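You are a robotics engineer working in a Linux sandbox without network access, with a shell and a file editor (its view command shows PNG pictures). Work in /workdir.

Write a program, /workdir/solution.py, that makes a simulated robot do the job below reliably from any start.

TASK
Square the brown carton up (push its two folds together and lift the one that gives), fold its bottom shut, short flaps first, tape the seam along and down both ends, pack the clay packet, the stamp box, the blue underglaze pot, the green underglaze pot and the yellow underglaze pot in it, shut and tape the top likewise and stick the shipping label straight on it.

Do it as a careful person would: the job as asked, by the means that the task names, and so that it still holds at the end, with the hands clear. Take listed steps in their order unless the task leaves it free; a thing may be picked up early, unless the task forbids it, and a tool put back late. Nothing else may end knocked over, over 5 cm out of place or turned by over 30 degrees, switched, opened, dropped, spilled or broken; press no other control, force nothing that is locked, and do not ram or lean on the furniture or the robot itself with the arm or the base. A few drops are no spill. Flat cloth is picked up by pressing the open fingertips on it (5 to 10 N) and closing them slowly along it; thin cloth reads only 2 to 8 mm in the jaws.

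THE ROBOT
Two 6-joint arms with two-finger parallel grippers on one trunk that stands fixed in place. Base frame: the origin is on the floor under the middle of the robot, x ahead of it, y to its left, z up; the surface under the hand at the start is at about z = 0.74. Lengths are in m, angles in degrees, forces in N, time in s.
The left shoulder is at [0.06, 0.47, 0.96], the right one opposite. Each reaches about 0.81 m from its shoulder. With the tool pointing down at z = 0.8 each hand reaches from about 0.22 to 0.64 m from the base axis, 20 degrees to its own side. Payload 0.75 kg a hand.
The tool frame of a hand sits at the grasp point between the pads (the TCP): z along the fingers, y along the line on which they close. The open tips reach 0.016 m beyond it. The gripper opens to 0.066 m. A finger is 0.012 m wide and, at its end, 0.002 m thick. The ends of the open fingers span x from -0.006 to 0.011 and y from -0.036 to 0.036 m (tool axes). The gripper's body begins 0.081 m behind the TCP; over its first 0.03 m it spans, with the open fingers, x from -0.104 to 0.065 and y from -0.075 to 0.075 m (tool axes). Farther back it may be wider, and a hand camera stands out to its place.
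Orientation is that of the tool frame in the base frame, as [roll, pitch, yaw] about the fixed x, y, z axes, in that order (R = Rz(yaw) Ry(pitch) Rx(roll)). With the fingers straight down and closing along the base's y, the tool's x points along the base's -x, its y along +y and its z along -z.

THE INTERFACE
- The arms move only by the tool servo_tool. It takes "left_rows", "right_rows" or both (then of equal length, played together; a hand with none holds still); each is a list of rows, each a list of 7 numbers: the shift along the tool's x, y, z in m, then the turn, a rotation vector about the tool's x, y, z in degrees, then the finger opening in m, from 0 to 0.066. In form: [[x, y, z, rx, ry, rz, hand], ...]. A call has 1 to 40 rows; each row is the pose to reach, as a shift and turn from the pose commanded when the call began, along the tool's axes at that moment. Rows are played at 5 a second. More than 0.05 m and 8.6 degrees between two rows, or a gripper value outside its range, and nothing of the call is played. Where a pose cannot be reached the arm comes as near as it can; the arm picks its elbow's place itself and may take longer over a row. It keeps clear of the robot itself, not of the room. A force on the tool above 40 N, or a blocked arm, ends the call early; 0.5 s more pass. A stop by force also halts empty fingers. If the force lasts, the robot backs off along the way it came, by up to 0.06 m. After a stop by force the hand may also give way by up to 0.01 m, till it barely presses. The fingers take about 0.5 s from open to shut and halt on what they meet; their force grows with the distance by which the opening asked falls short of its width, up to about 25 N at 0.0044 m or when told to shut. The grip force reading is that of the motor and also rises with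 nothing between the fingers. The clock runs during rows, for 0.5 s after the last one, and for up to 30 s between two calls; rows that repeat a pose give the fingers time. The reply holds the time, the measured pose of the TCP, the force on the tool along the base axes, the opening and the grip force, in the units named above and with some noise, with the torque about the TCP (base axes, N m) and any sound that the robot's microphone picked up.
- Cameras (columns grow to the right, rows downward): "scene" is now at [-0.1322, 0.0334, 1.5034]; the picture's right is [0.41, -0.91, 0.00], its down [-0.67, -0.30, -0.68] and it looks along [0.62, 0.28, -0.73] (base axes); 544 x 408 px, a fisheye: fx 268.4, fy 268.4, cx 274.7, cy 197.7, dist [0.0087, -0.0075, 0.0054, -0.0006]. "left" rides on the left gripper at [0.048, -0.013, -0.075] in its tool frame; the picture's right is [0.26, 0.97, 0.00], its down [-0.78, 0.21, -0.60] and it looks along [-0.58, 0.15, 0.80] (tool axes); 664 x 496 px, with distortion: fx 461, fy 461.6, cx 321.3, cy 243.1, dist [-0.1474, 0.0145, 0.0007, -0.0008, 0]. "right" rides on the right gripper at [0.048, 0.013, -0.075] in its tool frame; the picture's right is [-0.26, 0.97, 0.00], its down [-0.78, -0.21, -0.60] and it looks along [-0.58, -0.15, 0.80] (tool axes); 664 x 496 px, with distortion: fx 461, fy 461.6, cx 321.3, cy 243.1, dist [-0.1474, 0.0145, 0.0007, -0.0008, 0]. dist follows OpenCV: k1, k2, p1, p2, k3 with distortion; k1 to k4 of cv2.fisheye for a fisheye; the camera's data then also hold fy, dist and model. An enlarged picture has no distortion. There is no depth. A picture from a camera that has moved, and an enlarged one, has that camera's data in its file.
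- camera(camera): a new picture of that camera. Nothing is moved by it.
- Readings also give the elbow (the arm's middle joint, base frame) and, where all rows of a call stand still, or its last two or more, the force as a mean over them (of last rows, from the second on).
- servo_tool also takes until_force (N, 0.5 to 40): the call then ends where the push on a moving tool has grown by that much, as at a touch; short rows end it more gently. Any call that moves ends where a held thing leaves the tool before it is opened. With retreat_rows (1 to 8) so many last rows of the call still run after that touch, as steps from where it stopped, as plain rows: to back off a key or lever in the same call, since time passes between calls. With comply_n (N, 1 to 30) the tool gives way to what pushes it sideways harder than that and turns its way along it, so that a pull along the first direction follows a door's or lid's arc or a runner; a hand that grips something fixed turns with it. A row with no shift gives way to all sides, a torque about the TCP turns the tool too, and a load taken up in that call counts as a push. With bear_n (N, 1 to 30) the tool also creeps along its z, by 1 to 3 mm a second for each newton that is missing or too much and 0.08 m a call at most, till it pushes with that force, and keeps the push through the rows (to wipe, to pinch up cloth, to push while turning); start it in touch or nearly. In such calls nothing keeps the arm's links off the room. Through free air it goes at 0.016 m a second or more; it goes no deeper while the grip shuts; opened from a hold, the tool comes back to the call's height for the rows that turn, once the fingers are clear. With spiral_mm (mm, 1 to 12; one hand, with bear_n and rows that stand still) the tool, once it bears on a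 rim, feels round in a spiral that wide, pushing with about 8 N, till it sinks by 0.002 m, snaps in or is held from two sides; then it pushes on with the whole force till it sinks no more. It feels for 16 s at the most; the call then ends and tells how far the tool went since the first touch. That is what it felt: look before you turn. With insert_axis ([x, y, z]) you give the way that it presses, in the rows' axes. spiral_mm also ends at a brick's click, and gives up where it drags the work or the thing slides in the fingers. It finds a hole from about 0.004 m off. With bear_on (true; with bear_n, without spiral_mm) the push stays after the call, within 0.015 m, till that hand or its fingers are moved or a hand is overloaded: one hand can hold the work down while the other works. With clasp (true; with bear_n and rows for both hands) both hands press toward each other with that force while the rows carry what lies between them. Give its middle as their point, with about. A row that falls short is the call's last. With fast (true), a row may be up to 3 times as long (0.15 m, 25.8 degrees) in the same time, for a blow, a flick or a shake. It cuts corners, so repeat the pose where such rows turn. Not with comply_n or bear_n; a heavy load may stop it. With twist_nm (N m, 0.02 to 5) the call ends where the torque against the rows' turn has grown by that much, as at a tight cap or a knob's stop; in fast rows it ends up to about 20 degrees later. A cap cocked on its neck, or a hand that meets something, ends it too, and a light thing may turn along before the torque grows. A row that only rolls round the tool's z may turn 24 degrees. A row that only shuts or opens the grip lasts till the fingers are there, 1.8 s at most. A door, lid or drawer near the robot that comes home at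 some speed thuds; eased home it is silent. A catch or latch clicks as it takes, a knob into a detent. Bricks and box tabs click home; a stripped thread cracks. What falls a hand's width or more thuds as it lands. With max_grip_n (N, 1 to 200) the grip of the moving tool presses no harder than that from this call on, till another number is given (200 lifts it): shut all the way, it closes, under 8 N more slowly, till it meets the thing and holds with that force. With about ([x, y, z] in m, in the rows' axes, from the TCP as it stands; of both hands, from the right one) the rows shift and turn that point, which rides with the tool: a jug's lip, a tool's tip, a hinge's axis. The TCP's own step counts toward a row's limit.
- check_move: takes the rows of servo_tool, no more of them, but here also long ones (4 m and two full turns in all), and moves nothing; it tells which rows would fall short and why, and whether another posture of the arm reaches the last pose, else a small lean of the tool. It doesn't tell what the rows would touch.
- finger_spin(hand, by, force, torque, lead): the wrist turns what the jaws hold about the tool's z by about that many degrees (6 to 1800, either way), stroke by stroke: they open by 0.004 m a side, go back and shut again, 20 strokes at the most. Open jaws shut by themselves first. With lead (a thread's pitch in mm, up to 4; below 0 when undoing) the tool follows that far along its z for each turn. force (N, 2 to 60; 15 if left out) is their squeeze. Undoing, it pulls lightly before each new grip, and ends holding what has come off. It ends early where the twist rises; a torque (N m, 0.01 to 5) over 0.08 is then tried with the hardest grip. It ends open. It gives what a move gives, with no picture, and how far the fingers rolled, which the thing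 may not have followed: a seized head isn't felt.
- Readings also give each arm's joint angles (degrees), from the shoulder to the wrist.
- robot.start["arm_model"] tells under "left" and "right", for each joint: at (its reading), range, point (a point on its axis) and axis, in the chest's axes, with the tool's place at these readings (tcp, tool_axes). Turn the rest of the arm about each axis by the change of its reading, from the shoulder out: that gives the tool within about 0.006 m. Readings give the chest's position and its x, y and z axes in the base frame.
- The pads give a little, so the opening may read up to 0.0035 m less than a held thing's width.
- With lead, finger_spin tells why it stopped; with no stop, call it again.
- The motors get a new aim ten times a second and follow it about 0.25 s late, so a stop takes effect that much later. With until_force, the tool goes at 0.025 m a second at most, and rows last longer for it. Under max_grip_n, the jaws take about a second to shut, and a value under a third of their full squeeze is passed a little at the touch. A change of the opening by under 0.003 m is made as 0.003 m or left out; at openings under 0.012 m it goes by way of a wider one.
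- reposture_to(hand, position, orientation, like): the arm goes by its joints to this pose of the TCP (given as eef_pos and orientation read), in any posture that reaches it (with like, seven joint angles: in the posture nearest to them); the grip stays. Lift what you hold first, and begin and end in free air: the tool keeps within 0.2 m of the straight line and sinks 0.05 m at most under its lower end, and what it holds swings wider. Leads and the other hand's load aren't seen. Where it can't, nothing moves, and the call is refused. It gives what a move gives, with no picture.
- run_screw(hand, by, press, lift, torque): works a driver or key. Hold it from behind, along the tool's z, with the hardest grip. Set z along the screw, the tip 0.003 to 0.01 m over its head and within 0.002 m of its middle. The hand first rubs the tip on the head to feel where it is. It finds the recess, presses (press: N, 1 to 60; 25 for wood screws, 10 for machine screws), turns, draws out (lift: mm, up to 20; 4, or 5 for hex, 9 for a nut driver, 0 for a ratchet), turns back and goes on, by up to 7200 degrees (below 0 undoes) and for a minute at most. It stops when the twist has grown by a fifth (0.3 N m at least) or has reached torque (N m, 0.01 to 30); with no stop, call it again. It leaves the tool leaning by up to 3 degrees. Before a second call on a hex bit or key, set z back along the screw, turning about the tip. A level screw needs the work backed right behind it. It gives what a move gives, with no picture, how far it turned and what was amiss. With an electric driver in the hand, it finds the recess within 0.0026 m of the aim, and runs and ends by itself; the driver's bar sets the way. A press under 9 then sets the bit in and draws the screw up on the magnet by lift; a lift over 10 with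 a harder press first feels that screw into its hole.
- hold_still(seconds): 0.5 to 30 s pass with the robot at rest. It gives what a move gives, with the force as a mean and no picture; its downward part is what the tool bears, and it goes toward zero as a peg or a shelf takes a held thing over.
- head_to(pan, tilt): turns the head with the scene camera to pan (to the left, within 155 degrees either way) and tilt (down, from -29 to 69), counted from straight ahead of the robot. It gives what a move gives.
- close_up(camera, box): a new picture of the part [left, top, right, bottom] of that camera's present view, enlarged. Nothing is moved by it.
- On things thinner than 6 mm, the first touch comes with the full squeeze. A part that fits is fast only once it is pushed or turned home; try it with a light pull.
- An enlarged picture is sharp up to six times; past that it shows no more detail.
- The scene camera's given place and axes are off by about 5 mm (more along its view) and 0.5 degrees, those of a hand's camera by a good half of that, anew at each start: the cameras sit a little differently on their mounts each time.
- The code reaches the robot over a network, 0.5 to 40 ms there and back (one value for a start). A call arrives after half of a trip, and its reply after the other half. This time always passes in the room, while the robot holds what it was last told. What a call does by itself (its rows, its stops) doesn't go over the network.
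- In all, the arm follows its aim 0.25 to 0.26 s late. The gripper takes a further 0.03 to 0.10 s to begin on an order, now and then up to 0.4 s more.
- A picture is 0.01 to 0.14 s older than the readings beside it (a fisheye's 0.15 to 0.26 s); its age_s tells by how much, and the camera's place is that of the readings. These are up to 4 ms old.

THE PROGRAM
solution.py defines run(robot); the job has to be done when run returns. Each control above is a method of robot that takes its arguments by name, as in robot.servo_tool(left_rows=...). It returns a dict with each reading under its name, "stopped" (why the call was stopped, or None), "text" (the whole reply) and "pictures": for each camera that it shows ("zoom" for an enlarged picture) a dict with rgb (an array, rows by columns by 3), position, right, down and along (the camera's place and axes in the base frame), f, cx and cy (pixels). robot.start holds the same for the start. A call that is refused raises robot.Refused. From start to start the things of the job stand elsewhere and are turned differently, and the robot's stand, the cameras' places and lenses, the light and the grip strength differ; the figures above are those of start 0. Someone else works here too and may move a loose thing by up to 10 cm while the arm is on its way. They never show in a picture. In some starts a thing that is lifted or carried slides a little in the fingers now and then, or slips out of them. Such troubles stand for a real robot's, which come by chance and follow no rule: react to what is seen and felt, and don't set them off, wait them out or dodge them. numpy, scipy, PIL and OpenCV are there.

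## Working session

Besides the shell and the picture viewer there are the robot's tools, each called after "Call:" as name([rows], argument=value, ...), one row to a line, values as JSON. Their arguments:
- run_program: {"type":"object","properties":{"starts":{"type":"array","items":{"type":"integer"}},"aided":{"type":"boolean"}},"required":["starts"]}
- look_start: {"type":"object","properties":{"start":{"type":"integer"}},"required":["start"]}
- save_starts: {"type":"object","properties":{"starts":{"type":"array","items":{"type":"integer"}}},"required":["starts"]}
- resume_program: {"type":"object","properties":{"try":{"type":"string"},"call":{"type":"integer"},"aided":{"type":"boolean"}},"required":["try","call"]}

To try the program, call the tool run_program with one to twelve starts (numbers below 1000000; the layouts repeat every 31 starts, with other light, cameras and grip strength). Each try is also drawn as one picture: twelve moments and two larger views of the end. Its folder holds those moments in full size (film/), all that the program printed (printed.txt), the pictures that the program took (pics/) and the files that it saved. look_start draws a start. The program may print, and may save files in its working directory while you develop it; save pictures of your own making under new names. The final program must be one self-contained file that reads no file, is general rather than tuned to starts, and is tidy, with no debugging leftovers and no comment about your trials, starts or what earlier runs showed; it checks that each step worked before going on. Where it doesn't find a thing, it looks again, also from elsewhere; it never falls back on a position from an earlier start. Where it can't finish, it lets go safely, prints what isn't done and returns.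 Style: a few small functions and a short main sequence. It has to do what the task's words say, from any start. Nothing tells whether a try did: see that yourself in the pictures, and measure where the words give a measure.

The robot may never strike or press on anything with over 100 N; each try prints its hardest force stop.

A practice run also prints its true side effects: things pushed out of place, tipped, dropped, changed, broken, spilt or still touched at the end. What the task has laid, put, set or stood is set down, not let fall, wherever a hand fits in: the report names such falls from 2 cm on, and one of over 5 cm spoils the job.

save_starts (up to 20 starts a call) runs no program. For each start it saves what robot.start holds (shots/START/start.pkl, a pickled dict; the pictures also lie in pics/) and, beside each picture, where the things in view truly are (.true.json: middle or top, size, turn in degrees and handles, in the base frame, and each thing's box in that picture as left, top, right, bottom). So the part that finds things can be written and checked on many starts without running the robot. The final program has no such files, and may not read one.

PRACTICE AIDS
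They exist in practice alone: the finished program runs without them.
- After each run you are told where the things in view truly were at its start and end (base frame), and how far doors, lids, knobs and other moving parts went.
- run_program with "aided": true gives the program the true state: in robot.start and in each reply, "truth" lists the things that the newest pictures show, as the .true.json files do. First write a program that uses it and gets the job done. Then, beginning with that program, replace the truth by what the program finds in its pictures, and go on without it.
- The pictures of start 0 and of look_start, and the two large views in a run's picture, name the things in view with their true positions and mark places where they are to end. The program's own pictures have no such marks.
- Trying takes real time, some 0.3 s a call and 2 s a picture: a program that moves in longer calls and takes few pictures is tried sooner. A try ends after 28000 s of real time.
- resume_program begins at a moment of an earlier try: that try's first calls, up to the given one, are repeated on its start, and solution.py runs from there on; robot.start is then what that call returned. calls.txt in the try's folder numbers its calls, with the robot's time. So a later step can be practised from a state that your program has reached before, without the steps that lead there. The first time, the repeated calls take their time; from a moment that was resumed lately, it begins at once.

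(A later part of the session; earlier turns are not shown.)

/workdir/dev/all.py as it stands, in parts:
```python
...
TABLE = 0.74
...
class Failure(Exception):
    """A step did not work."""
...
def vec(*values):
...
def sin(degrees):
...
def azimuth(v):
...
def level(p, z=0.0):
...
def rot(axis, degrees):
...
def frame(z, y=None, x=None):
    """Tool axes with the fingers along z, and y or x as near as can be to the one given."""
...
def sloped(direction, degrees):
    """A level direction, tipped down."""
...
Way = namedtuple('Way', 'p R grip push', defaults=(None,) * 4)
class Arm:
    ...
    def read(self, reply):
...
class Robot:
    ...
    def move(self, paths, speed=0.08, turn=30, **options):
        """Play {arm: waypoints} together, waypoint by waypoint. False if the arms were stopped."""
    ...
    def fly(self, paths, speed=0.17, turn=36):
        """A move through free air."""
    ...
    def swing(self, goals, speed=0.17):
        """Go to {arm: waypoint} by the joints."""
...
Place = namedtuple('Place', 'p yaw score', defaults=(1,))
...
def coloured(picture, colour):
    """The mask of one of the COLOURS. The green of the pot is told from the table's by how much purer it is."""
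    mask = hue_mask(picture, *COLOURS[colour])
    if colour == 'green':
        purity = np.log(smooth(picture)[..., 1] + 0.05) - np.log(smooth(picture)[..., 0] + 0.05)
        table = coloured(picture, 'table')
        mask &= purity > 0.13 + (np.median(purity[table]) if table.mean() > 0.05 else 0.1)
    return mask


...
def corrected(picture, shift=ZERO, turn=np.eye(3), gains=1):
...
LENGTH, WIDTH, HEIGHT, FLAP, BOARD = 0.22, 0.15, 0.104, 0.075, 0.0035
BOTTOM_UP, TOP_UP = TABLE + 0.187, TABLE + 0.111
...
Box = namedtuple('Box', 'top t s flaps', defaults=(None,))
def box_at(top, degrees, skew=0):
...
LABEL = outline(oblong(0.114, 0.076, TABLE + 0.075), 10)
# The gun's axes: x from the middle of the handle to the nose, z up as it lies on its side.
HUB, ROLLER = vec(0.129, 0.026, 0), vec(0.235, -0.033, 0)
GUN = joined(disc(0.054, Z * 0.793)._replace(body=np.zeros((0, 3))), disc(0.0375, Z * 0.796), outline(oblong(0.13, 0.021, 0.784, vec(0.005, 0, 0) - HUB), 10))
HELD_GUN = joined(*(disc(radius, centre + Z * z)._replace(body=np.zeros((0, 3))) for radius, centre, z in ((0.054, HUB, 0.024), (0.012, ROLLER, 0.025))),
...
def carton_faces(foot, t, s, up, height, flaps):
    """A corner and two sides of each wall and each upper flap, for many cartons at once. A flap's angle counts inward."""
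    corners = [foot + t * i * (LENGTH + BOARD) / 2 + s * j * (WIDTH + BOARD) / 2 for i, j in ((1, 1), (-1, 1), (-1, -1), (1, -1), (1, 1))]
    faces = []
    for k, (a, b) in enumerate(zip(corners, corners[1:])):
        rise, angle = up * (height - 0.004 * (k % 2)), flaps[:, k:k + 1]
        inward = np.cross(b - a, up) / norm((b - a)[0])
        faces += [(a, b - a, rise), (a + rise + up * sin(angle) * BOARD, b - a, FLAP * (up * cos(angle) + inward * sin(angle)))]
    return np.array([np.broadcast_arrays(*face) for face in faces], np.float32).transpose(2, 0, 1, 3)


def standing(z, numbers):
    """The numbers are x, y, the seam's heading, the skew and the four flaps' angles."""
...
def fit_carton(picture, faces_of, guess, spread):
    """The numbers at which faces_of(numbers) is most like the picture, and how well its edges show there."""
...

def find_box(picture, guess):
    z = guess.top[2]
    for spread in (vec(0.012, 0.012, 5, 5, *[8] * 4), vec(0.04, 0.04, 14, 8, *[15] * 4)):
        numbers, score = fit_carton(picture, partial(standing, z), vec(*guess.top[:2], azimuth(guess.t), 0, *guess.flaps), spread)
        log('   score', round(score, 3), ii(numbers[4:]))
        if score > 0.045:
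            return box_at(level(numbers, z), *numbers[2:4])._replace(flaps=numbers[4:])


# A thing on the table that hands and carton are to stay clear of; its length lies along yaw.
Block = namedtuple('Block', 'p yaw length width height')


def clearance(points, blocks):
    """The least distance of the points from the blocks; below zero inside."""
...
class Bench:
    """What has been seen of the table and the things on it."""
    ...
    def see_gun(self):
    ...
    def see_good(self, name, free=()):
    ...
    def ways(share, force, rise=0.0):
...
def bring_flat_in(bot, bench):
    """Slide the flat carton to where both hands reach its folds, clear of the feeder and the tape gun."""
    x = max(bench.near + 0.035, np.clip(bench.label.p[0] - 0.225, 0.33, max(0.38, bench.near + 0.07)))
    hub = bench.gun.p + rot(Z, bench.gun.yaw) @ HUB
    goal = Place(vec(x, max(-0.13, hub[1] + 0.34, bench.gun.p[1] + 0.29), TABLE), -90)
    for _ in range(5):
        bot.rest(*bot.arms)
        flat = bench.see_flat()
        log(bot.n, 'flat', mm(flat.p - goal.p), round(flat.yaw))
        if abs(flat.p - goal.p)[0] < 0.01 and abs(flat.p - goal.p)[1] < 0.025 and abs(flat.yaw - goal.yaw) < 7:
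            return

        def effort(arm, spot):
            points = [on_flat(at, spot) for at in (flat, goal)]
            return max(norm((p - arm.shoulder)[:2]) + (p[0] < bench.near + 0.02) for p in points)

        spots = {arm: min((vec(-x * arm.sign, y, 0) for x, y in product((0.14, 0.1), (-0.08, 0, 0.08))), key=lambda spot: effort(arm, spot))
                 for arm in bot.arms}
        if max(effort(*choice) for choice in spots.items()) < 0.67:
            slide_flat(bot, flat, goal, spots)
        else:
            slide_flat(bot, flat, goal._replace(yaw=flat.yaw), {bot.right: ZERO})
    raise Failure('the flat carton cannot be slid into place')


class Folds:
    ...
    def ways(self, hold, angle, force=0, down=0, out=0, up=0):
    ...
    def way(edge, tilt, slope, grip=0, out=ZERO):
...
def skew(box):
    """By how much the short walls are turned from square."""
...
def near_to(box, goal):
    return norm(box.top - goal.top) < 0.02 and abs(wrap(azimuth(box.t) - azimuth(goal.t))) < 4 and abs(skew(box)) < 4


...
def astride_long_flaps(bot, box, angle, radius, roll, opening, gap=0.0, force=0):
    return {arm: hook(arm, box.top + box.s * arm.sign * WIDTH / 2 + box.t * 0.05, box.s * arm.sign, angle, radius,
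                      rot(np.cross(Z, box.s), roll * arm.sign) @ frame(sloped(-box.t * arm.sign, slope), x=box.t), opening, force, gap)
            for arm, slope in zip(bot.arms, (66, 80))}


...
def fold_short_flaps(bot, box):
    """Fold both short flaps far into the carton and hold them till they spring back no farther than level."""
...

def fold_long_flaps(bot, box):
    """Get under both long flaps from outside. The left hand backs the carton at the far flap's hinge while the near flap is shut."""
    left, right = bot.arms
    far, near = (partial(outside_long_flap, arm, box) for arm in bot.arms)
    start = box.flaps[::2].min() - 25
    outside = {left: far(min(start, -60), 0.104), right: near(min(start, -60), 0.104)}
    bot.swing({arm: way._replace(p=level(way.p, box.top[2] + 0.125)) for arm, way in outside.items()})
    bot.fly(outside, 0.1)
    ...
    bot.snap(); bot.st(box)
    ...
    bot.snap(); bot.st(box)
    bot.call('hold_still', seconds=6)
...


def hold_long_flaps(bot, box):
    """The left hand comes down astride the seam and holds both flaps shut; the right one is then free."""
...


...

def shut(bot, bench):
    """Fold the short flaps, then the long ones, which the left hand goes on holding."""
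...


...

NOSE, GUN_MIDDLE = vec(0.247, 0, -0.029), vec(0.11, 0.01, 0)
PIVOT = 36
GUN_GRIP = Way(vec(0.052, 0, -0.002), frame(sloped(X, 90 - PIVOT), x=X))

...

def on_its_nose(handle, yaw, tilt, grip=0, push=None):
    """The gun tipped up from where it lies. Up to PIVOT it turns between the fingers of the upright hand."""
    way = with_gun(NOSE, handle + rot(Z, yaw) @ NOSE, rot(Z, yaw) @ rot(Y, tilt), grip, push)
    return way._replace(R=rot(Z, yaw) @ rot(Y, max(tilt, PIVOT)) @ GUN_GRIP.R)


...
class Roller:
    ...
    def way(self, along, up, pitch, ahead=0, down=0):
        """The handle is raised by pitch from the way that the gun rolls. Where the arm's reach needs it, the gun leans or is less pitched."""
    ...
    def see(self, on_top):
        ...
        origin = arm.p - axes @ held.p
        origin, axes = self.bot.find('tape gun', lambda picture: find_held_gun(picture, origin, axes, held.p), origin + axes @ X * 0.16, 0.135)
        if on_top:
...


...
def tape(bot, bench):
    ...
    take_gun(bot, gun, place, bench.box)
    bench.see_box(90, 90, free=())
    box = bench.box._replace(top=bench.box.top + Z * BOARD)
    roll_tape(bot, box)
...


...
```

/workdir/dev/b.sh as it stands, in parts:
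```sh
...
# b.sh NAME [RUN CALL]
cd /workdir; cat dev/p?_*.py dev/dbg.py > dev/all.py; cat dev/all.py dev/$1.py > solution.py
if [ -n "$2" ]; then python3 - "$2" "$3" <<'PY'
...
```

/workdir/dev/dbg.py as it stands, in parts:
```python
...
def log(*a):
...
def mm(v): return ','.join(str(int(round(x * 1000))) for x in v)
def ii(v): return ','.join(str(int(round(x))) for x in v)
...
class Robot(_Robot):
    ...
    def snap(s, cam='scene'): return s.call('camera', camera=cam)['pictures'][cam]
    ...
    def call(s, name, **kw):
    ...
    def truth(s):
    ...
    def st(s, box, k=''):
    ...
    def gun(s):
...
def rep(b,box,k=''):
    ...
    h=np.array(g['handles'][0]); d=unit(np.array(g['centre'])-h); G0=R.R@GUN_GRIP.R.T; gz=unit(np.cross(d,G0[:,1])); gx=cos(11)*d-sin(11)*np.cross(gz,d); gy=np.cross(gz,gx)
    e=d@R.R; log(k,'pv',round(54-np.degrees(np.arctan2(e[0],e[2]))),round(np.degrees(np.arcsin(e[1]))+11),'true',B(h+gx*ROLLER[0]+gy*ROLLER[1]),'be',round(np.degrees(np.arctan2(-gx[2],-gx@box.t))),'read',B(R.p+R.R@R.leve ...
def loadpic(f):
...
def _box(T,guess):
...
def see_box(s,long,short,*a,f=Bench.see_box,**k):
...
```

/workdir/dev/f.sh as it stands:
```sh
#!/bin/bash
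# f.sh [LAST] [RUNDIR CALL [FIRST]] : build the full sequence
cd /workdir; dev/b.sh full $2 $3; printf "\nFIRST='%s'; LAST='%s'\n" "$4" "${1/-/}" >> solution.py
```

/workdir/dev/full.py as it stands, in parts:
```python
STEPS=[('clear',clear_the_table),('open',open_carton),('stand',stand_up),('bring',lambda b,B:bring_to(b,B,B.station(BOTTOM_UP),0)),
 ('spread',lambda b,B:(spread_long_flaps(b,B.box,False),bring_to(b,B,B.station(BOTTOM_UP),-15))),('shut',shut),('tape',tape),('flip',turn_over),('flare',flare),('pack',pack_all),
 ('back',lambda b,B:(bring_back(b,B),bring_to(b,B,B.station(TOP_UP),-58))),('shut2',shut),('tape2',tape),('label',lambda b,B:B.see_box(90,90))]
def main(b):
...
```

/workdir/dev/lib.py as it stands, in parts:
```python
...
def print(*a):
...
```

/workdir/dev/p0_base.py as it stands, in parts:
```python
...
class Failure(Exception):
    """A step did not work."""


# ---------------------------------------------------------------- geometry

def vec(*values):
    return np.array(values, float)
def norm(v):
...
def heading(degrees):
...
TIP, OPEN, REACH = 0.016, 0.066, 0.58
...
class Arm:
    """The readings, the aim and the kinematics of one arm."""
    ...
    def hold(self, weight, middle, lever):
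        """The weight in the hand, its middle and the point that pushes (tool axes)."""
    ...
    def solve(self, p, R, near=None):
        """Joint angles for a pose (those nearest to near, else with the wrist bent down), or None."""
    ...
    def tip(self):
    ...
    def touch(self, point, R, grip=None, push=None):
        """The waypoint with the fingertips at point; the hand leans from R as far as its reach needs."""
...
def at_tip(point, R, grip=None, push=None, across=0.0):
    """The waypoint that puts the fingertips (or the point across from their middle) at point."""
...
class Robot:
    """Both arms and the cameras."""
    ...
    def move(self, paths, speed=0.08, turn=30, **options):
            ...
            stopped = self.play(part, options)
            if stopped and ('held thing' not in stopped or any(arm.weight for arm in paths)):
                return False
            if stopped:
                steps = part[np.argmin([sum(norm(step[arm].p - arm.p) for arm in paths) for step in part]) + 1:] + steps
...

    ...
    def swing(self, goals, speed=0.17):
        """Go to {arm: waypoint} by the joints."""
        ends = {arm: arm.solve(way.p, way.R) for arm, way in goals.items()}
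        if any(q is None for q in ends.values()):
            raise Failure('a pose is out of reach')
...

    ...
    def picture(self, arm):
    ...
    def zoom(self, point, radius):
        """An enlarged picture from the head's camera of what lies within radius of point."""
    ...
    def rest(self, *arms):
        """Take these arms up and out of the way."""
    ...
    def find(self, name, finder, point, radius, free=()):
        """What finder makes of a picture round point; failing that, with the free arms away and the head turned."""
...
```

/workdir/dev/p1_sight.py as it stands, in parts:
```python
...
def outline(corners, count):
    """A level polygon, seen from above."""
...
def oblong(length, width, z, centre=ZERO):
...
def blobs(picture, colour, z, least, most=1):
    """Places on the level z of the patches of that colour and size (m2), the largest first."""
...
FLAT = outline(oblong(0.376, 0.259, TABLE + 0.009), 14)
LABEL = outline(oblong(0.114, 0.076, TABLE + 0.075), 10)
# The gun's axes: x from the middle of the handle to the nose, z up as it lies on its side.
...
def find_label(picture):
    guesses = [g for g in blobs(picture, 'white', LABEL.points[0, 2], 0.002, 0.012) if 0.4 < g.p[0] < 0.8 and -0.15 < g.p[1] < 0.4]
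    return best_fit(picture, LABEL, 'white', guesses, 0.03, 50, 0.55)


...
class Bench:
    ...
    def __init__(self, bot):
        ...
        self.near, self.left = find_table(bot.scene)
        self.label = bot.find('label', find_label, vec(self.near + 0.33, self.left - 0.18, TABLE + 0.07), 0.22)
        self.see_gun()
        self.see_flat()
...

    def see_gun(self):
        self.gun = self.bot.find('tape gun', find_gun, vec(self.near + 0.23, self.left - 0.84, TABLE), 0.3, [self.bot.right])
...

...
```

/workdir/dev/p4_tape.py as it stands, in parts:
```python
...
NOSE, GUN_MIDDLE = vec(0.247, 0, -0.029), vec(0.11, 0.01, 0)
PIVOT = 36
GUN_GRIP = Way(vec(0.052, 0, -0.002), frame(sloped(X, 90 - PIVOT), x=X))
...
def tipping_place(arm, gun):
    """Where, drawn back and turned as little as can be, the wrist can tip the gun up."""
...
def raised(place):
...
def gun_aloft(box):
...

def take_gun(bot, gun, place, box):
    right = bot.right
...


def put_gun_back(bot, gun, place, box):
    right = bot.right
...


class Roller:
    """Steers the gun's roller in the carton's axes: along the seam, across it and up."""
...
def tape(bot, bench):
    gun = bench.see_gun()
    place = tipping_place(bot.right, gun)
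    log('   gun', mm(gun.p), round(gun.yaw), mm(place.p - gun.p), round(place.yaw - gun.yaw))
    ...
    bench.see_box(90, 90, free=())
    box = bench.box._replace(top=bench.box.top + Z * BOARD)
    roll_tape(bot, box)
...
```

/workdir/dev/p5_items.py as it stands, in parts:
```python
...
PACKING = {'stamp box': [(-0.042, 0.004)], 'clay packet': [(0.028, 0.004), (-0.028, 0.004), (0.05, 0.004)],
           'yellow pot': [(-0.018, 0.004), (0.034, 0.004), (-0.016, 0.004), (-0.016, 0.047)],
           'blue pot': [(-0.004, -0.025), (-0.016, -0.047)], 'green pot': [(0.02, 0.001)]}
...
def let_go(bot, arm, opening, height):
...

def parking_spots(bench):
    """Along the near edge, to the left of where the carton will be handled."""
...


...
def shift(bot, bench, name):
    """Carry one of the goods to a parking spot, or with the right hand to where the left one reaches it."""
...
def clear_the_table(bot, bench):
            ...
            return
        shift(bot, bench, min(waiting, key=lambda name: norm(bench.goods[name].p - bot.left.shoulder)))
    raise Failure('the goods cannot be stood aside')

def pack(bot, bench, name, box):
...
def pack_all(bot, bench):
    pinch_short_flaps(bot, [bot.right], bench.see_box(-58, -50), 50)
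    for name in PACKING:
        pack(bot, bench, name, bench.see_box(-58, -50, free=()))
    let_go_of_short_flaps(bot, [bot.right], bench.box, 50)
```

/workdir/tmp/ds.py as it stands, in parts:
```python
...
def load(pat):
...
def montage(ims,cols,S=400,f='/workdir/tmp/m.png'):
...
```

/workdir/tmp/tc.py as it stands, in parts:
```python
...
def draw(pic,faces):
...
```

```bash
cd /workdir && python3 - <<'E'
import cv2,numpy as np
a=cv2.imread('runs/099_start7/pics/282_zoom.png'); print(a.shape)
h,w=a.shape[:2]
b=cv2.resize(a[0:int(h*.22),int(w*.3):int(w*.98)],None,fx=3,fy=3,interpolation=cv2.INTER_CUBIC)
c=cv2.resize(a[int(h*.12):int(h*.42),0:int(w*.33)],None,fx=3,fy=3,interpolation=cv2.INTER_CUBIC)
H=max(b.shape[0],c.shape[0]); cv2.imwrite('tmp/m.png',np.hstack([np.pad(i,((0,H-i.shape[0]),(0,0),(0,0))) for i in(b,c)]))
E
python3 - <<'E'
import json,glob
for s in (7,12):
  for f in glob.glob(f'/workdir/shots/{s}/pics/*scene*.true.json'):
    t=json.load(open(f)); t=t['things'] if isinstance(t,dict) else t
    for x in t:
        if 'label' in x['name'] or 'leaflet' in x['name']: print(x)
E
```

```text
(544, 544, 3)
{'name': 'shipping label', 'centre': [0.59, 0.271, 0.815], 'size': [0.076, 0.114, 0.0], 'yaw': -68.0, 'tilt': 0, 'foot_top_z': [0.814, 0.816], 'box': [215, 127, 241, 151]}
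{'name': 'shipping label', 'centre': [0.582, 0.003, 0.815], 'size': [0.076, 0.114, 0.0], 'yaw': -91.0, 'tilt': 0, 'foot_top_z': [0.814, 0.816], 'box': [250, 239, 272, 261]}
{'name': 'label feeder', 'centre': [0.608, 0.002, 0.777], 'size': [0.12, 0.118, 0.075], 'yaw': -91.0, 'tilt': 0, 'foot_top_z': [0.74, 0.815], 'box': [246, 234, 279, 267]}
```

View /workdir/tmp/m.png

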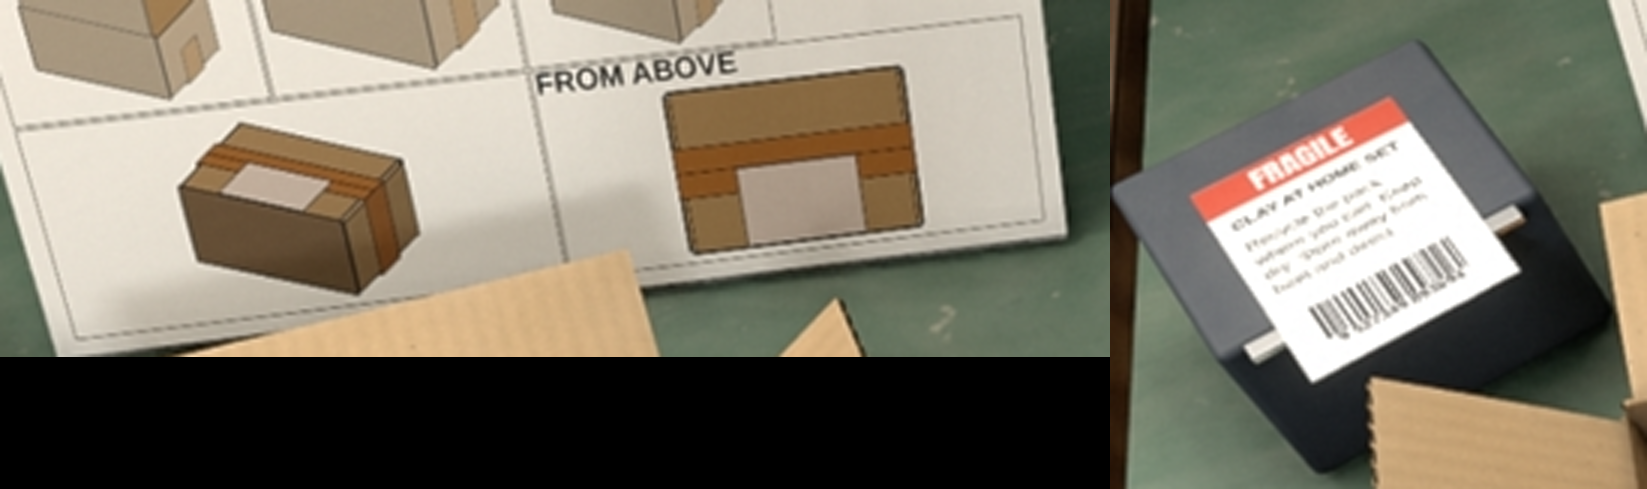

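```bash
cd /workdir
python3 - <<'E'
import re
def sub(f,a,b,n=1):
    s=open(f).read(); assert a in s,(f,a); open(f,'w').write(s.replace(a,b))
# gun axes at the grip point
sub('dev/p1_sight.py',"""# The gun's axes: x from the middle of the handle to the nose, z up as it lies on its side.
HUB, ROLLER = vec(0.129, 0.026, 0), vec(0.235, -0.033, 0)""","""# The gun's axes: x from where its handle is gripped to its nose, z up as it lies on its side.
HANDLE, HUB, ROLLER = vec(-0.047, 0, 0), vec(0.077, 0.026, 0), vec(0.183, -0.033, 0)""")
sub('dev/p1_sight.py',"vec(0.005, 0, 0) - HUB","HANDLE - HUB")
sub('dev/p4_tape.py',"vec(0.247, 0, -0.029), vec(0.11, 0.01, 0)","vec(0.195, 0, -0.029), vec(0.058, 0.01, 0)")
sub('dev/p4_tape.py',"Way(vec(0.052, 0, -0.002)","Way(vec(0, 0, -0.002)")
sub('dev/p4_tape.py',"origin + axes @ X * 0.16, 0.135","origin + axes @ X * 0.11, 0.135")
sub('dev/p4_tape.py',"def on_its_nose(handle,","def on_its_nose(grip_point,"); sub('dev/p4_tape.py',"NOSE, handle + rot","NOSE, grip_point + rot")
sub('dev/p2_flat.py',"""    hub = bench.gun.p + rot(Z, bench.gun.yaw) @ HUB
    goal = Place(vec(x, max(-0.13, hub[1] + 0.34, bench.gun.p[1] + 0.29), TABLE), -90)""","""    hub, handle = (bench.gun.p + rot(Z, bench.gun.yaw) @ part for part in (HUB, HANDLE))
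    goal = Place(vec(x, max(-0.13, hub[1] + 0.34, handle[1] + 0.29), TABLE), -90)""")
s=open('dev/dbg.py').read(); s=s.replace("gx*ROLLER[0]","gx*.235"); open('dev/dbg.py','w').write(s)
s=open('tmp/tg.py').read(); s=s.replace("gx*ROLLER[0]","gx*.235"); open('tmp/tg.py','w').write(s)
sub('dev/p1_sight.py',"table.mean() > 0.05","table.mean() > 0.18")
sub('dev/p1_sight.py',"(a + rise + up * sin(angle) * BOARD, b - a,","(a + rise + (up * np.maximum(sin(angle), 0) + inward * np.maximum(-sin(angle), 0) / 2) * BOARD, b - a,")
sub('dev/p3_flaps.py',"frame(sloped(-box.t * arm.sign, slope), x=box.t), opening, force, gap)\n            for arm, slope","frame(sloped(-box.t * arm.sign, slope), x=box.t * arm.sign), opening, force, gap)\n            for arm, slope")
sub('dev/p2_moves.py',"abs(skew(box)) < 4","abs(skew(box)) < 6.5")
s=open('dev/p3_flaps.py').read()
a=s.index("def fold_long_flaps"); b=s.index("def hold_long_flaps")
s=s[:a]+'''def bear(bot, box, ways, force):
    """Go to ways(force), with more force for as long as the soft left arm is pushed back. The force that it took."""
    for _ in range(4):
        bot.move(ways(force), 0.05)
        bot.snap(); bot.st(box, force)
        if (bot.left.p - bot.left.goal.p) @ box.s < 0.009:
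            break
        force += 2
    return force


def fold_long_flaps(bot, box):
    """Get under both long flaps from outside. The left hand backs the carton at the far flap's hinge while the near flap is shut."""
    left, right = bot.arms
    far, near = (partial(outside_long_flap, arm, box) for arm in bot.arms)
    start, back = min(0, *box.flaps[::2]) - 25, partial(far, -10, 0.02 if box.flaps[0] < 15 else -0.008)
    outside = {left: far(min(start, -60), 0.104), right: near(min(start, -60), 0.104)}
    bot.swing({arm: way._replace(p=level(way.p, box.top[2] + 0.125)) for arm, way in outside.items()})
    bot.fly(outside, 0.1)
    bot.move({left: [far(start, 0.06), far(-15, 0.056, 1), back(1)], right: [near(start, 0.06), near(-15, 0.057, 1)]}, 0.06)
    force = 7
    for angle in (12, 38):
        force = bear(bot, box, lambda f: {left: back(f), right: near(angle, 0.057, 6)}, force)
    bot.move({left: [back(force * 0.6), back(0), far(-15, 0.056)], right: [near(62, 0.053, 5), near(92, 0.046, 11)]}, 0.05)
    force = 5
    for angle in (10, 35, 60):
        force = bear(bot, box, lambda f: {left: far(angle, 0.057, f)}, force + 1)
    bot.move({left: far(92, 0.052, 9)}, 0.05)
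    bot.snap(); bot.st(box)
    bot.call('hold_still', seconds=6)
    bot.move({left: [far(75, 0.05), far(35, 0.055), far(0, 0.12)]})


'''+s[b:]
a=s.index("def shut(")
s=s[:a]+'''def shut_short_flaps(bot, bench):
    for _ in range(3):
        fold_short_flaps(bot, bench.box)
        if min(bench.see_box(bench.box.flaps[::2], 92).flaps[1::2]) > 78:
            return
    raise Failure('the short flaps do not stay down')


def shut_long_flaps(bot, bench):
    """Fold the long flaps, which the left hand goes on holding."""
    for _ in range(3):
        fold_long_flaps(bot, bench.box)
        box = bench.see_box((55, 90), 90, free=())
        if box.flaps[0] > 25 and box.flaps[2] > 72:
            hold_long_flaps(bot, box)
            if min(bench.see_box(90, 90, free=[bot.right]).flaps[::2]) > 76:
                return
        bench.see_box(np.minimum(bench.box.flaps[::2], 50), 92)
    raise Failure('the long flaps do not shut')
'''
open('dev/p3_flaps.py','w').write(s)
sub('dev/full.py',"('shut',shut)","('short',shut_short_flaps),('long',shut_long_flaps)")
sub('dev/full.py',"('shut2',shut)","('short2',shut_short_flaps),('long2',shut_long_flaps)")
sub('dev/p4_tape.py',"    bench.see_box(90, 90, free=())\n","")
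s=open('dev/p1_sight.py').read()
a=s.index("def find_box"); b=s.index("# A thing on the table that")
s=s[:a]+'''def find_box(picture, guess):
    """The carton as it is expected; where that fits badly, with its flaps at other angles or farther off."""
    z, best, highest = guess.top[2], None, 0.04
    for spread in (vec(0.012, 0.012, 5, 5, *[8] * 4), vec(0.012, 0.012, 5, 5, *[30] * 4), vec(0.04, 0.04, 14, 8, *[15] * 4)):
        numbers, score = fit_carton(picture, partial(standing, z), vec(*guess.top[:2], azimuth(guess.t), 0, *guess.flaps), spread)
        log('   score', round(score, 3), ii(numbers[4:]))
        if score > highest:
            best, highest = box_at(level(numbers, z), *numbers[2:4])._replace(flaps=numbers[4:]), score + 0.003
        if highest > 0.075:
            break
    return best


'''+s[b:]
open('dev/p1_sight.py','w').write(s)
E
cat > tmp/tb.py <<'E'
# find_box on recorded pictures
import sys,time; sys.path.insert(0,'/workdir/tmp')
from ds import *
import all as S
from all import *
from tc import draw
from multiprocessing import Pool
def one(r):
    pic=corrected(r['pic'],*r['correction']); t0=time.time(); L=[]; S.log=lambda *a:L.append(str(a[1]))
    gb=Box(*r['tag'][1]); t=S._box(r['T'],gb); x=find_box(pic,gb)
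    fl=' '.join(sorted(''.join(w[0] for w in k.split()[2:4])+'='+str(round(t['now'])) for k,t in r['T'].items() if 'now' in t and 'wall' not in k and abs(t['now'])>2))
    if not x: return f"{r['run']} {r['n']} NONE {L} {fl}",np.uint8(pic['rgb'])
    e=f"{mm((x.top-t.top)[:2])} {ii([azimuth(x.t)-azimuth(t.t),skew(x)-skew(t)])}" if t else ''
    return f"{r['run']} {r['n']} err {e} sc {' '.join(L)} | {ii(x.flaps)} | {fl} {time.time()-t0:.0f}s",draw(pic,standing(x.top[2],vec(*x.top[:2],azimuth(x.t),skew(x),*x.flaps)[None]))
if __name__=='__main__':
    R=[]
    for p in sys.argv[1:]:
        p,_,n=p.partition(':'); lo,_,hi=(n or '0-9999').partition('-')
        R+=[r for r in load(p) if r['tag'] and r['tag'][0]=='box' and int(lo)<=r['n']<=int(hi or lo)]
    out=Pool(2).map(one,R)
    print('\n'.join(o[0] for o in out)); montage([o[1] for o in out][:15],5,320)
E
dev/f.sh - && cd tmp && OMP_NUM_THREADS=1 python3 tb.py 099_start7:130-262 099_start5:145-200 099_start20:150-200
```

```text
099_start7 133 err 0,1 0,0 sc 0.114 | -14,98,-10,94 | fb=-13 rb=96 3s
099_start7 142 err 0,-1 0,1 sc 0.086 | 51,88,88,84 | bb=52 fb=90 lb=94 rb=96 2s
099_start7 160 err 1,2 0,0 sc 0.116 | 91,94,92,93 | bb=89 fb=90 lb=98 rb=96 2s
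099_start7 207 err 1,2 0,0 sc 0.102 | 94,95,90,92 | fb=90 rb=96 2s
099_start7 218 err 1,0 1,0 sc 0.148 | -1,-2,2,-2 |  2s
099_start7 229 err 3,3 -1,1 sc 0.116 | 0,-51,1,-49 | lt=-48 rt=-48 2s
099_start7 242 err 5,2 1,0 sc 0.153 | -75,-52,-68,-48 | lt=-47 rt=-48 2s
099_start7 246 err 4,3 2,-1 sc 0.141 | -72,-51,-66,-53 | bb=90 bt=-65 fb=90 ft=-76 rb=93 rt=-52 2s
099_start7 261 err 4,2 1,0 sc 0.127 | -73,-53,-66,-50 | bb=90 bt=-65 ft=-76 lt=-47 rb=90 rt=-50 3s
099_start5 149 err -1,0 -1,0 sc 0.051 0.046 0.046 | 53,89,83,84 | bb=52 fb=2 ft=-7 lb=95 rb=95 6s
099_start20 156 err 2,0 0,1 sc 0.041 0.068 0.036 | 27,101,89,83 | bb=28 fb=90 lb=95 rb=96 7s
099_start20 158 NONE ['-0.044', '-0.026', '-0.045'] bb=28 fb=90 lb=95 rb=96
099_start20 159 err 3,0 0,1 sc 0.041 0.046 0.04 | 30,102,90,83 | bb=28 fb=90 lb=95 rb=96 11s
099_start20 161 NONE ['-0.038', '-0.038', '-0.038'] bb=28 fb=90 lb=95 rb=96
099_start20 162 err 4,-3 0,1 sc 0.03 0.041 0.025 | 97,99,90,83 | bb=28 fb=90 lb=95 rb=96 8s
```

View /workdir/tmp/m.png

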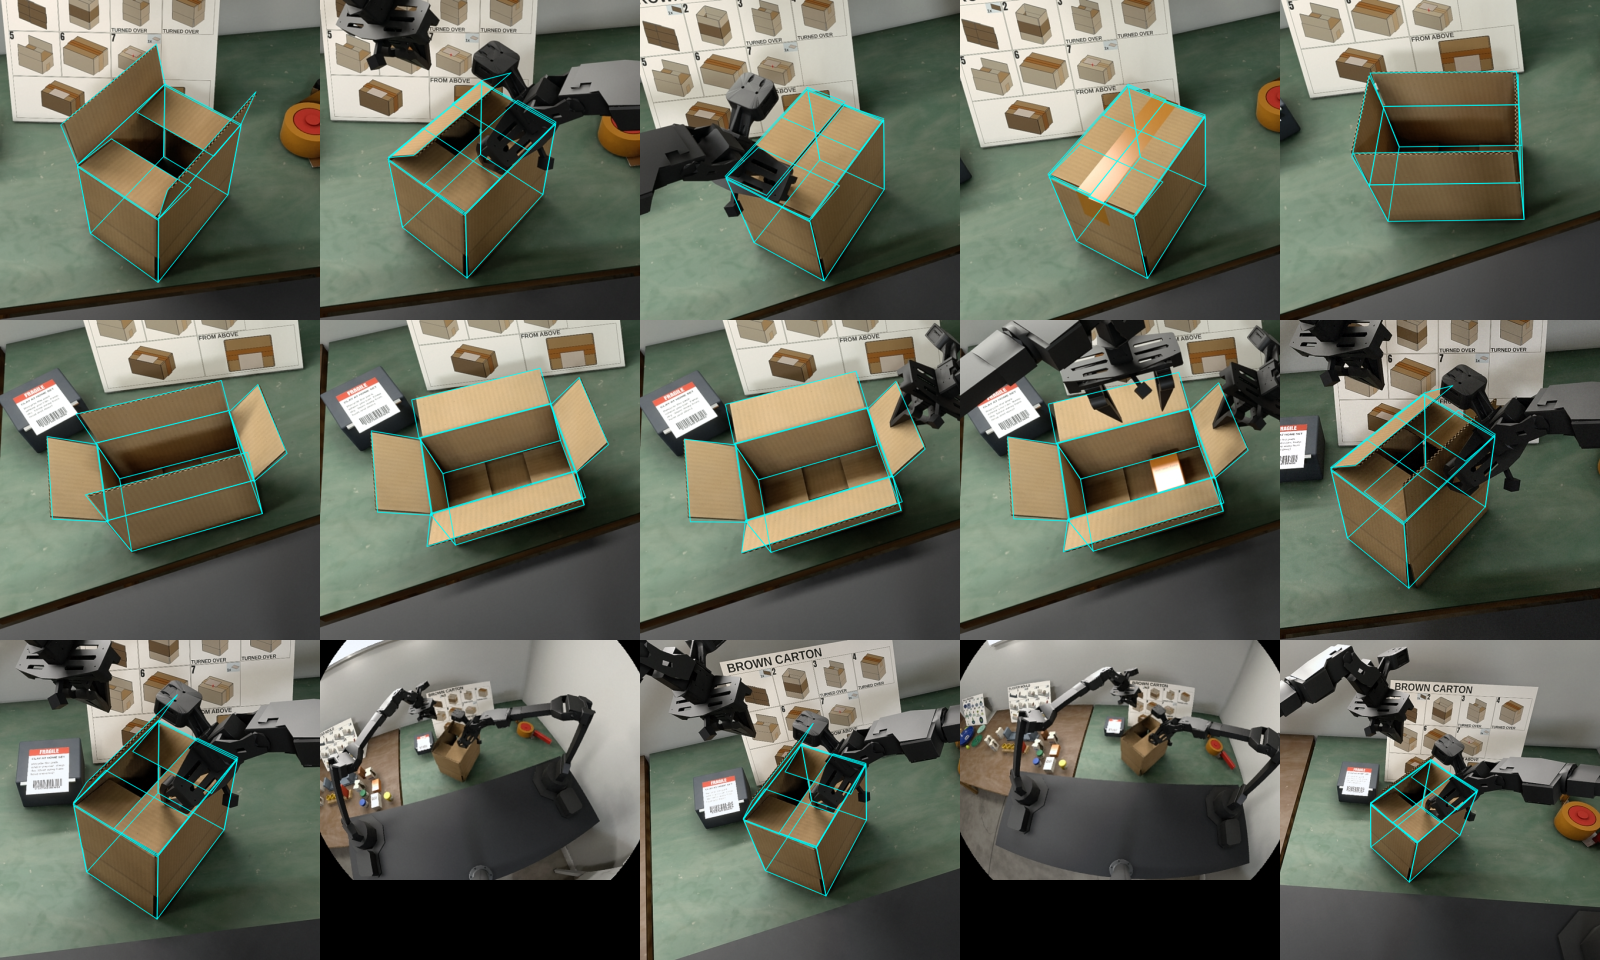

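```bash
cd /workdir && python3 - <<'E'
def sub(f,a,b,n=1):
    s=open(f).read(); assert a in s,(f,a); open(f,'w').write(s.replace(a,b))
sub('dev/p3_flaps.py',"if box.flaps[0] > 25 and box.flaps[2] > 72:","if box.flaps[0] > 25 and box.flaps[2] > 72 and (bot.right.tip() - box.top) @ box.s > -0.055:")
sub('dev/p0_base.py','''    """A step did not work."""
''','''    """A step did not work."""


class Dropped(Failure):
    """What a hand carried has slipped out of it."""
''')
sub('dev/p0_base.py','''            if stopped and ('held thing' not in stopped or any(arm.weight for arm in paths)):
                return False
''','''            if stopped and 'held thing' not in stopped:
                return False
            if stopped and any(arm.weight and arm.side in stopped for arm in paths):
                raise Dropped('a thing slipped out of the hand')
''')
sub('dev/p5_items.py','''def parking_spots(''','''def look_for_dropped(bot, bench, name):
    for arm in bot.arms:
        if arm.weight:
            bench.goods[name] = Place(level(arm.p, TABLE), azimuth(arm.R[:, 1]))
            let_go(bot, arm, OPEN, max(arm.p[2], TOP_UP + 0.12))
            bot.rest(arm)
    bench.see_good(name)


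def parking_spots(''')
sub('dev/p5_items.py','''        shift(bot, bench, min(waiting, key=lambda name: norm(bench.goods[name].p - bot.left.shoulder)))
''','''        name = min(waiting, key=lambda name: norm(bench.goods[name].p - bot.left.shoulder))
        try:
            shift(bot, bench, name)
        except Dropped:
            look_for_dropped(bot, bench, name)
''')
sub('dev/p5_items.py','''    for name in PACKING:
        pack(bot, bench, name, bench.see_box(-58, -50, free=()))
''','''    for name in [name for name in PACKING for _ in range(3)]:
        try:
            if name in bench.goods:
                pack(bot, bench, name, bench.see_box(-58, -50, free=()))
        except Dropped:
            look_for_dropped(bot, bench, name)
    if bench.goods:
        raise Failure('the goods keep slipping')
''')
s=open('dev/p4_tape.py').read()
a=s.index("def take_gun"); b=s.index("def put_gun_back")
s=s[:a]+'''def grip_gun(bot, bench):
    """Take the handle lightly. Where the gun lies and where it is to be tipped up."""
    right, gun = bot.right, bench.see_gun()
    for _ in range(5):
        place = tipping_place(right, gun)
        log('   gun', mm(gun.p), round(gun.yaw), mm(place.p - gun.p), round(place.yaw - gun.yaw))
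        way = on_its_nose(gun.p, place.yaw, 0, 0.056)
        bot.swing({right: right.touch(way.p + Z * 0.12, way.R, 0.056)})
        bot.fly({right: way._replace(p=way.p + Z * 0.055)})
        if bot.move({right: way}, 0.05, until_force=20) and bot.move({right: [Way(grip=0)] * 7}, max_grip_n=12) and 0.018 < right.width < 0.031:
            log('   gun grip', right)
            return gun, place
        let_go(bot, right, 0.056, way.p[2] + 0.12)
        bot.rest(right)
        gun = bench.see_gun()
    raise Failure('the tape gun cannot be picked up')


def take_gun(bot, place, box):
    right = bot.right
    bot.move({right: [on_its_nose(*place[:2], tilt, 0, Z * 2.5) for tilt in (1, 12, 24, PIVOT)]}, 0.06)
    bot.move({right: [Way()] * 4}, max_grip_n=200)
    right.hold(4.5, *(GUN_GRIP.R.T @ (point - GUN_GRIP.p) for point in (GUN_MIDDLE, ROLLER)))
    bot.fly({right: raised(place)}, 0.1)
    bot.swing({right: gun_aloft(box)})


'''+s[b:]
a=s.index("    gun = bench.see_gun()\n    place"); b=s.index("    box = bench.box._replace(top")
s=s[:a]+'''    gun, place = grip_gun(bot, bench)
    take_gun(bot, place, bench.box)
'''+s[b:]
open('dev/p4_tape.py','w').write(s)
E
sed -i 's/^S.Roller.*//; s/^def fe.*//' dev/mockx.py; cat >> dev/mockx.py <<'E'
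S.Roller.see=lambda s,t:None
S.Robot.st=lambda *a:None
S.far_view=lambda *a:None
def sb(s,l,h,free=None):
    s.bot.rest(*(s.bot.arms if free is None else free)); f,n=np.broadcast_to(l,2); s.box=s.box._replace(flaps=np.array([f,h,n,h])); return s.box
S.Bench.see_box=sb
def gg(bot,bench,f=S.__dict__.setdefault('gg0',S.grip_gun)):
    r=S.Arm.read
    def rd(s,x): r(s,x); s.width=.025
    S.Arm.read=rd
    try: return f(bot,bench)
    finally: S.Arm.read=r
S.grip_gun=gg
E
dev/f.sh - && python3 dev/mock.py all 2>&1 | cut -c1-260
```

```text
0 764s    ! wrist right min q5 19 step 28 [('flare', 1174), ('bend_short_flaps', 995)]
1 764s    ! wrist right min q5 16 step 31 [('flare', 1174), ('bend_short_flaps', 995)]    ! wrist right min q5 16 step 28 [('<lambda>', 1710), ('bring_back', 1186), ('bend_short_flaps', 995)]
2 763s    ! wrist right min q5 16 step 31 [('flare', 1174), ('bend_short_flaps', 995)]    ! wrist right min q5 16 step 28 [('<lambda>', 1710), ('bring_back', 1186), ('bend_short_flaps', 995)]
3 752s    ! wrist right min q5 16 step 31 [('flare', 1174), ('bend_short_flaps', 995)]    ! wrist right min q5 16 step 28 [('<lambda>', 1710), ('bring_back', 1186), ('bend_short_flaps', 995)]
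4 759s    ! wrist right min q5 16 step 31 [('flare', 1174), ('bend_short_flaps', 995)]    ! wrist right min q5 16 step 28 [('<lambda>', 1710), ('bring_back', 1186), ('bend_short_flaps', 995)]
5 742s    ! wrist right min q5 16 step 31 [('flare', 1174), ('bend_short_flaps', 995)]    ! wrist right min q5 16 step 28 [('<lambda>', 1710), ('bring_back', 1186), ('bend_short_flaps', 995)]
6 743s    ! wrist right min q5 16 step 31 [('flare', 1174), ('bend_short_flaps', 995)]    ! wrist right min q5 16 step 28 [('<lambda>', 1710), ('bring_back', 1186), ('bend_short_flaps', 995)]
7 728s    ! wrist right min q5 16 step 31 [('flare', 1174), ('bend_short_flaps', 995)]    ! wrist right min q5 16 step 28 [('<lambda>', 1710), ('bring_back', 1186), ('bend_short_flaps', 995)]
8 743s    ! wrist right min q5 16 step 31 [('flare', 1174), ('bend_short_flaps', 995)]    ! wrist right min q5 16 step 28 [('<lambda>', 1710), ('bring_back', 1186), ('bend_short_flaps', 995)]
9 769s    ! wrist right min q5 16 step 31 [('flare', 1174), ('bend_short_flaps', 995)]    ! wrist right min q5 16 step 28 [('<lambda>', 1710), ('bring_back', 1186), ('bend_short_flaps', 995)]
10 722s    ! wrist right min q5 16 step 31 [('flare', 1174), ('bend_short_flaps', 995)]    ! wrist right min q5 16 step 28 [('<lambda>', 1710), ('bring_back', 1186), ('bend_short_flaps', 995)]
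11 748s    ! wrist right min q5 16 step 31 [('flare', 1174), ('bend_short_flaps', 995)]    ! wrist right min q5 16 step 28 [('<lambda>', 1710), ('bring_back', 1186), ('bend_short_flaps', 995)]
12 274s FAILURE a pose is out of reach [('main', 1714), ('shut_long_flaps', 1203), ('fold_long_flaps', 1141), ('swing', 275)]
13 739s    ! wrist right min q5 16 step 31 [('flare', 1174), ('bend_short_flaps', 995)]    ! wrist right min q5 16 step 28 [('<lambda>', 1710), ('bring_back', 1186), ('bend_short_flaps', 995)]
14 747s    ! wrist right min q5 16 step 31 [('flare', 1174), ('bend_short_flaps', 995)]    ! wrist right min q5 16 step 28 [('<lambda>', 1710), ('bring_back', 1186), ('bend_short_flaps', 995)]
15 746s    ! wrist right min q5 16 step 31 [('flare', 1174), ('bend_short_flaps', 995)]    ! wrist right min q5 16 step 28 [('<lambda>', 1710), ('bring_back', 1186), ('bend_short_flaps', 995)]
16 743s    ! wrist right min q5 16 step 31 [('flare', 1174), ('bend_short_flaps', 995)]    ! wrist right min q5 16 step 28 [('<lambda>', 1710), ('bring_back', 1186), ('bend_short_flaps', 995)]
17 758s    ! wrist right min q5 16 step 31 [('flare', 1174), ('bend_short_flaps', 995)]    ! wrist right min q5 16 step 28 [('<lambda>', 1710), ('bring_back', 1186), ('bend_short_flaps', 995)]
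18 794s    ! wrist right min q5 16 step 31 [('flare', 1174), ('bend_short_flaps', 995)]    ! wrist right min q5 16 step 28 [('<lambda>', 1710), ('bring_back', 1186), ('bend_short_flaps', 995)]
19 743s    ! wrist right min q5 16 step 31 [('flare', 1174), ('bend_short_flaps', 995)]    ! wrist right min q5 16 step 28 [('<lambda>', 1710), ('bring_back', 1186), ('bend_short_flaps', 995)]
20 765s    ! wrist right min q5 16 step 31 [('flare', 1174), ('bend_short_flaps', 995)]    ! wrist right min q5 16 step 28 [('<lambda>', 1710), ('bring_back', 1186), ('bend_short_flaps', 995)]
21 783s    ! wrist right min q5 16 step 31 [('flare', 1174), ('bend_short_flaps', 995)]    ! wrist right min q5 16 step 28 [('<lambda>', 1710), ('bring_back', 1186), ('bend_short_flaps', 995)]
22 727s    ! wrist right min q5 16 step 31 [('flare', 1174), ('bend_short_flaps', 995)]    ! wrist right min q5 16 step 28 [('<lambda>', 1710), ('bring_back', 1186), ('bend_short_flaps', 995)]
23 750s    ! wrist right min q5 16 step 31 [('flare', 1174), ('bend_short_flaps', 995)]    ! wrist right min q5 16 step 28 [('<lambda>', 1710), ('bring_back', 1186), ('bend_short_flaps', 995)]
24 739s    ! wrist right min q5 16 step 31 [('flare', 1174), ('bend_short_flaps', 995)]    ! wrist right min q5 16 step 28 [('<lambda>', 1710), ('bring_back', 1186), ('bend_short_flaps', 995)]
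25 747s    ! wrist right min q5 16 step 31 [('flare', 1174), ('bend_short_flaps', 995)]    ! wrist right min q5 16 step 28 [('<lambda>', 1710), ('bring_back', 1186), ('bend_short_flaps', 995)]
26 737s    ! wrist right min q5 16 step 31 [('flare', 1174), ('bend_short_flaps', 995)]    ! wrist right min q5 16 step 28 [('<lambda>', 1710), ('bring_back', 1186), ('bend_short_flaps', 995)]
27 745s    ! wrist right min q5 16 step 31 [('flare', 1174), ('bend_short_flaps', 995)]    ! wrist right min q5 16 step 28 [('<lambda>', 1710), ('bring_back', 1186), ('bend_short_flaps', 995)]
28 764s    ! wrist right min q5 16 step 31 [('flare', 1174), ('bend_short_flaps', 995)]    ! wrist right min q5 16 step 28 [('<lambda>', 1710), ('bring_back', 1186), ('bend_short_flaps', 995)]
29 726s    ! wrist right min q5 16 step 31 [('flare', 1174), ('bend_short_flaps', 995)]    ! wrist right min q5 16 step 28 [('<lambda>', 1710), ('bring_back', 1186), ('bend_short_flaps', 995)]
30 737s    ! wrist right min q5 16 step 31 [('flare', 1174), ('bend_short_flaps', 995)]    ! wrist right min q5 16 step 28 [('<lambda>', 1710), ('bring_back', 1186), ('bend_short_flaps', 995)]
```

```bash
cd /workdir && python3 - <<'E'
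def sub(f,a,b,n=1):
    s=open(f).read(); assert a in s,(f,a); open(f,'w').write(s.replace(a,b))
sub('dev/p0_base.py','''        ends = {arm: arm.solve(way.p, way.R) for arm, way in goals.items()}
''','''        goals = {arm: arm.touch(way.p + way.R @ Z * TIP, *way[1:]) if arm.solve(way.p, way.R) is None else way for arm, way in goals.items()}
        ends = {arm: arm.solve(way.p, way.R) for arm, way in goals.items()}
''')
E
cat > dev/p6_label.py <<'E'


# ---------------------------------------------------------------- the label

PINCH = vec(-0.043, 0, 0)


def at_label(point, yaw, slope, grip=None, turn=-30):
    """The left fingertips at point, on the near end of a label that points along yaw and down by slope."""
    return at_tip(point, rot(Z, yaw) @ rot(Y, slope) @ frame(heading(turn), x=heading(turn - 90)), grip)


def take_label(bot, bench):
    left, label = bot.left, bench.see_label()
    point, back = level(label.p, LABEL_LEVEL) + rot(Z, label.yaw) @ PINCH, -heading(label.yaw - 30)
    bot.swing({left: at_label(point + back * 0.04 + Z * 0.13, label.yaw, 25, 0.03)})
    bot.fly({left: at_label(point + back * 0.04 + Z * 0.008, label.yaw, 25)}, 0.1)
    bot.picture(left); bot.zoom(point, .1); lab(bot)
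    bot.move({left: at_label(point + Z * 0.002, label.yaw, 25)}, 0.04)
    bot.picture(left); bot.zoom(point, .1); lab(bot)
    bot.move({left: [Way(grip=grip) for grip in (0.02, 0.012, 0, 0, 0, 0)]})
    bot.picture(left); bot.zoom(point, .1); lab(bot)
    bot.move({left: at_label(point + Z * 0.04 - heading(label.yaw) * 0.01, label.yaw, 25)}, 0.04)
    bot.picture(left); bot.zoom(point, .12); lab(bot)
    bot.move({left: at_label(point + Z * 0.14 - heading(label.yaw) * 0.03, label.yaw, 25)}, 0.06)
    bot.picture(left); bot.zoom(point + Z * .1, .12); lab(bot)


def stick_label(bot, bench):
    box = bench.see_box(90, 90)
    take_label(bot, bench)
    left, yaw = bot.left, azimuth(-box.t)
    point = box.top + box.s * 0.03 + rot(Z, yaw) @ PINCH
    bot.fly({left: at_label(point + Z * 0.1, yaw, 25)}, 0.1)
    bot.picture(left); bot.zoom(point + Z * .05, .14); lab(bot)
E
python3 - <<'E'
def sub(f,a,b,n=1):
    s=open(f).read(); assert a in s,(f,a); open(f,'w').write(s.replace(a,b))
import os; os.chdir('/workdir')
sub('dev/p1_sight.py',"LABEL = outline(oblong(0.114, 0.076, TABLE + 0.075), 10)","LABEL_LEVEL = TABLE + 0.075\nLABEL = outline(oblong(0.114, 0.076, LABEL_LEVEL), 10)")
sub('dev/p1_sight.py',"blobs(picture, 'white', LABEL.points[0, 2],","blobs(picture, 'white', LABEL_LEVEL,")
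sub('dev/p1_sight.py',"""        self.label = bot.find('label', find_label, vec(self.near + 0.33, self.left - 0.18, TABLE + 0.07), 0.22)
""","""        self.see_label()
""")
sub('dev/p1_sight.py',"""    def see_gun(self):""","""    def see_label(self):
        self.label = self.bot.find('label', find_label, vec(self.near + 0.33, self.left - 0.18, LABEL_LEVEL), 0.22, [self.bot.left])
        return self.label

    def see_gun(self):""")
sub('dev/full.py',"('label',lambda b,B:B.see_box(90,90))","('label',stick_label)")
open('dev/dbg.py','a').write('''def lab(b):
    t=b.truth().get('shipping label'); L=b.left
    log('   L',t and (mm(t['centre']),t['yaw'],t.get('tilt'),t.get('foot_top_z'),'tool',mm((np.array(t['centre'])-L.tip())@L.R)),'tip',mm(L.tip()),'e',mm(L.p-L.goal.p),'w',round(L.width*1e4))
''')
open('dev/mockx.py','a').write('S.Bench.see_label=lambda s:s.label\nS.lab=lambda *a:None\n')
E
dev/f.sh - && python3 dev/mock.py 0,7,12,16,21,29 2>&1 | sed 's/! wrist right min q5 1[0-9] step [0-9]* \[[^]]*\]//g' | cut -c1-260
```

```text
0 781s    
7 750s            ! jump 353 left 7 43,11,123,-170,23,-85 44,12,122,3,-23,101    ! wrist left min q5 22 step 186 [('stick_label', 1614)]
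12 814s        ! jump 377 left 2 50,27,97,-170,13,-86 49,27,98,-22,-14,122    ! wrist left min q5 13 step 208 [('stick_label', 1614)]
16 763s            ! jump 354 left 2 49,23,103,-160,16,-94 49,23,105,3,-16,101    ! wrist left min q5 16 step 195 [('stick_label', 1614)]
21 803s            ! jump 371 left 3 53,22,106,-164,17,-90 52,22,106,-8,-17,110    ! wrist left min q5 17 step 200 [('stick_label', 1614)]
29 743s        
```

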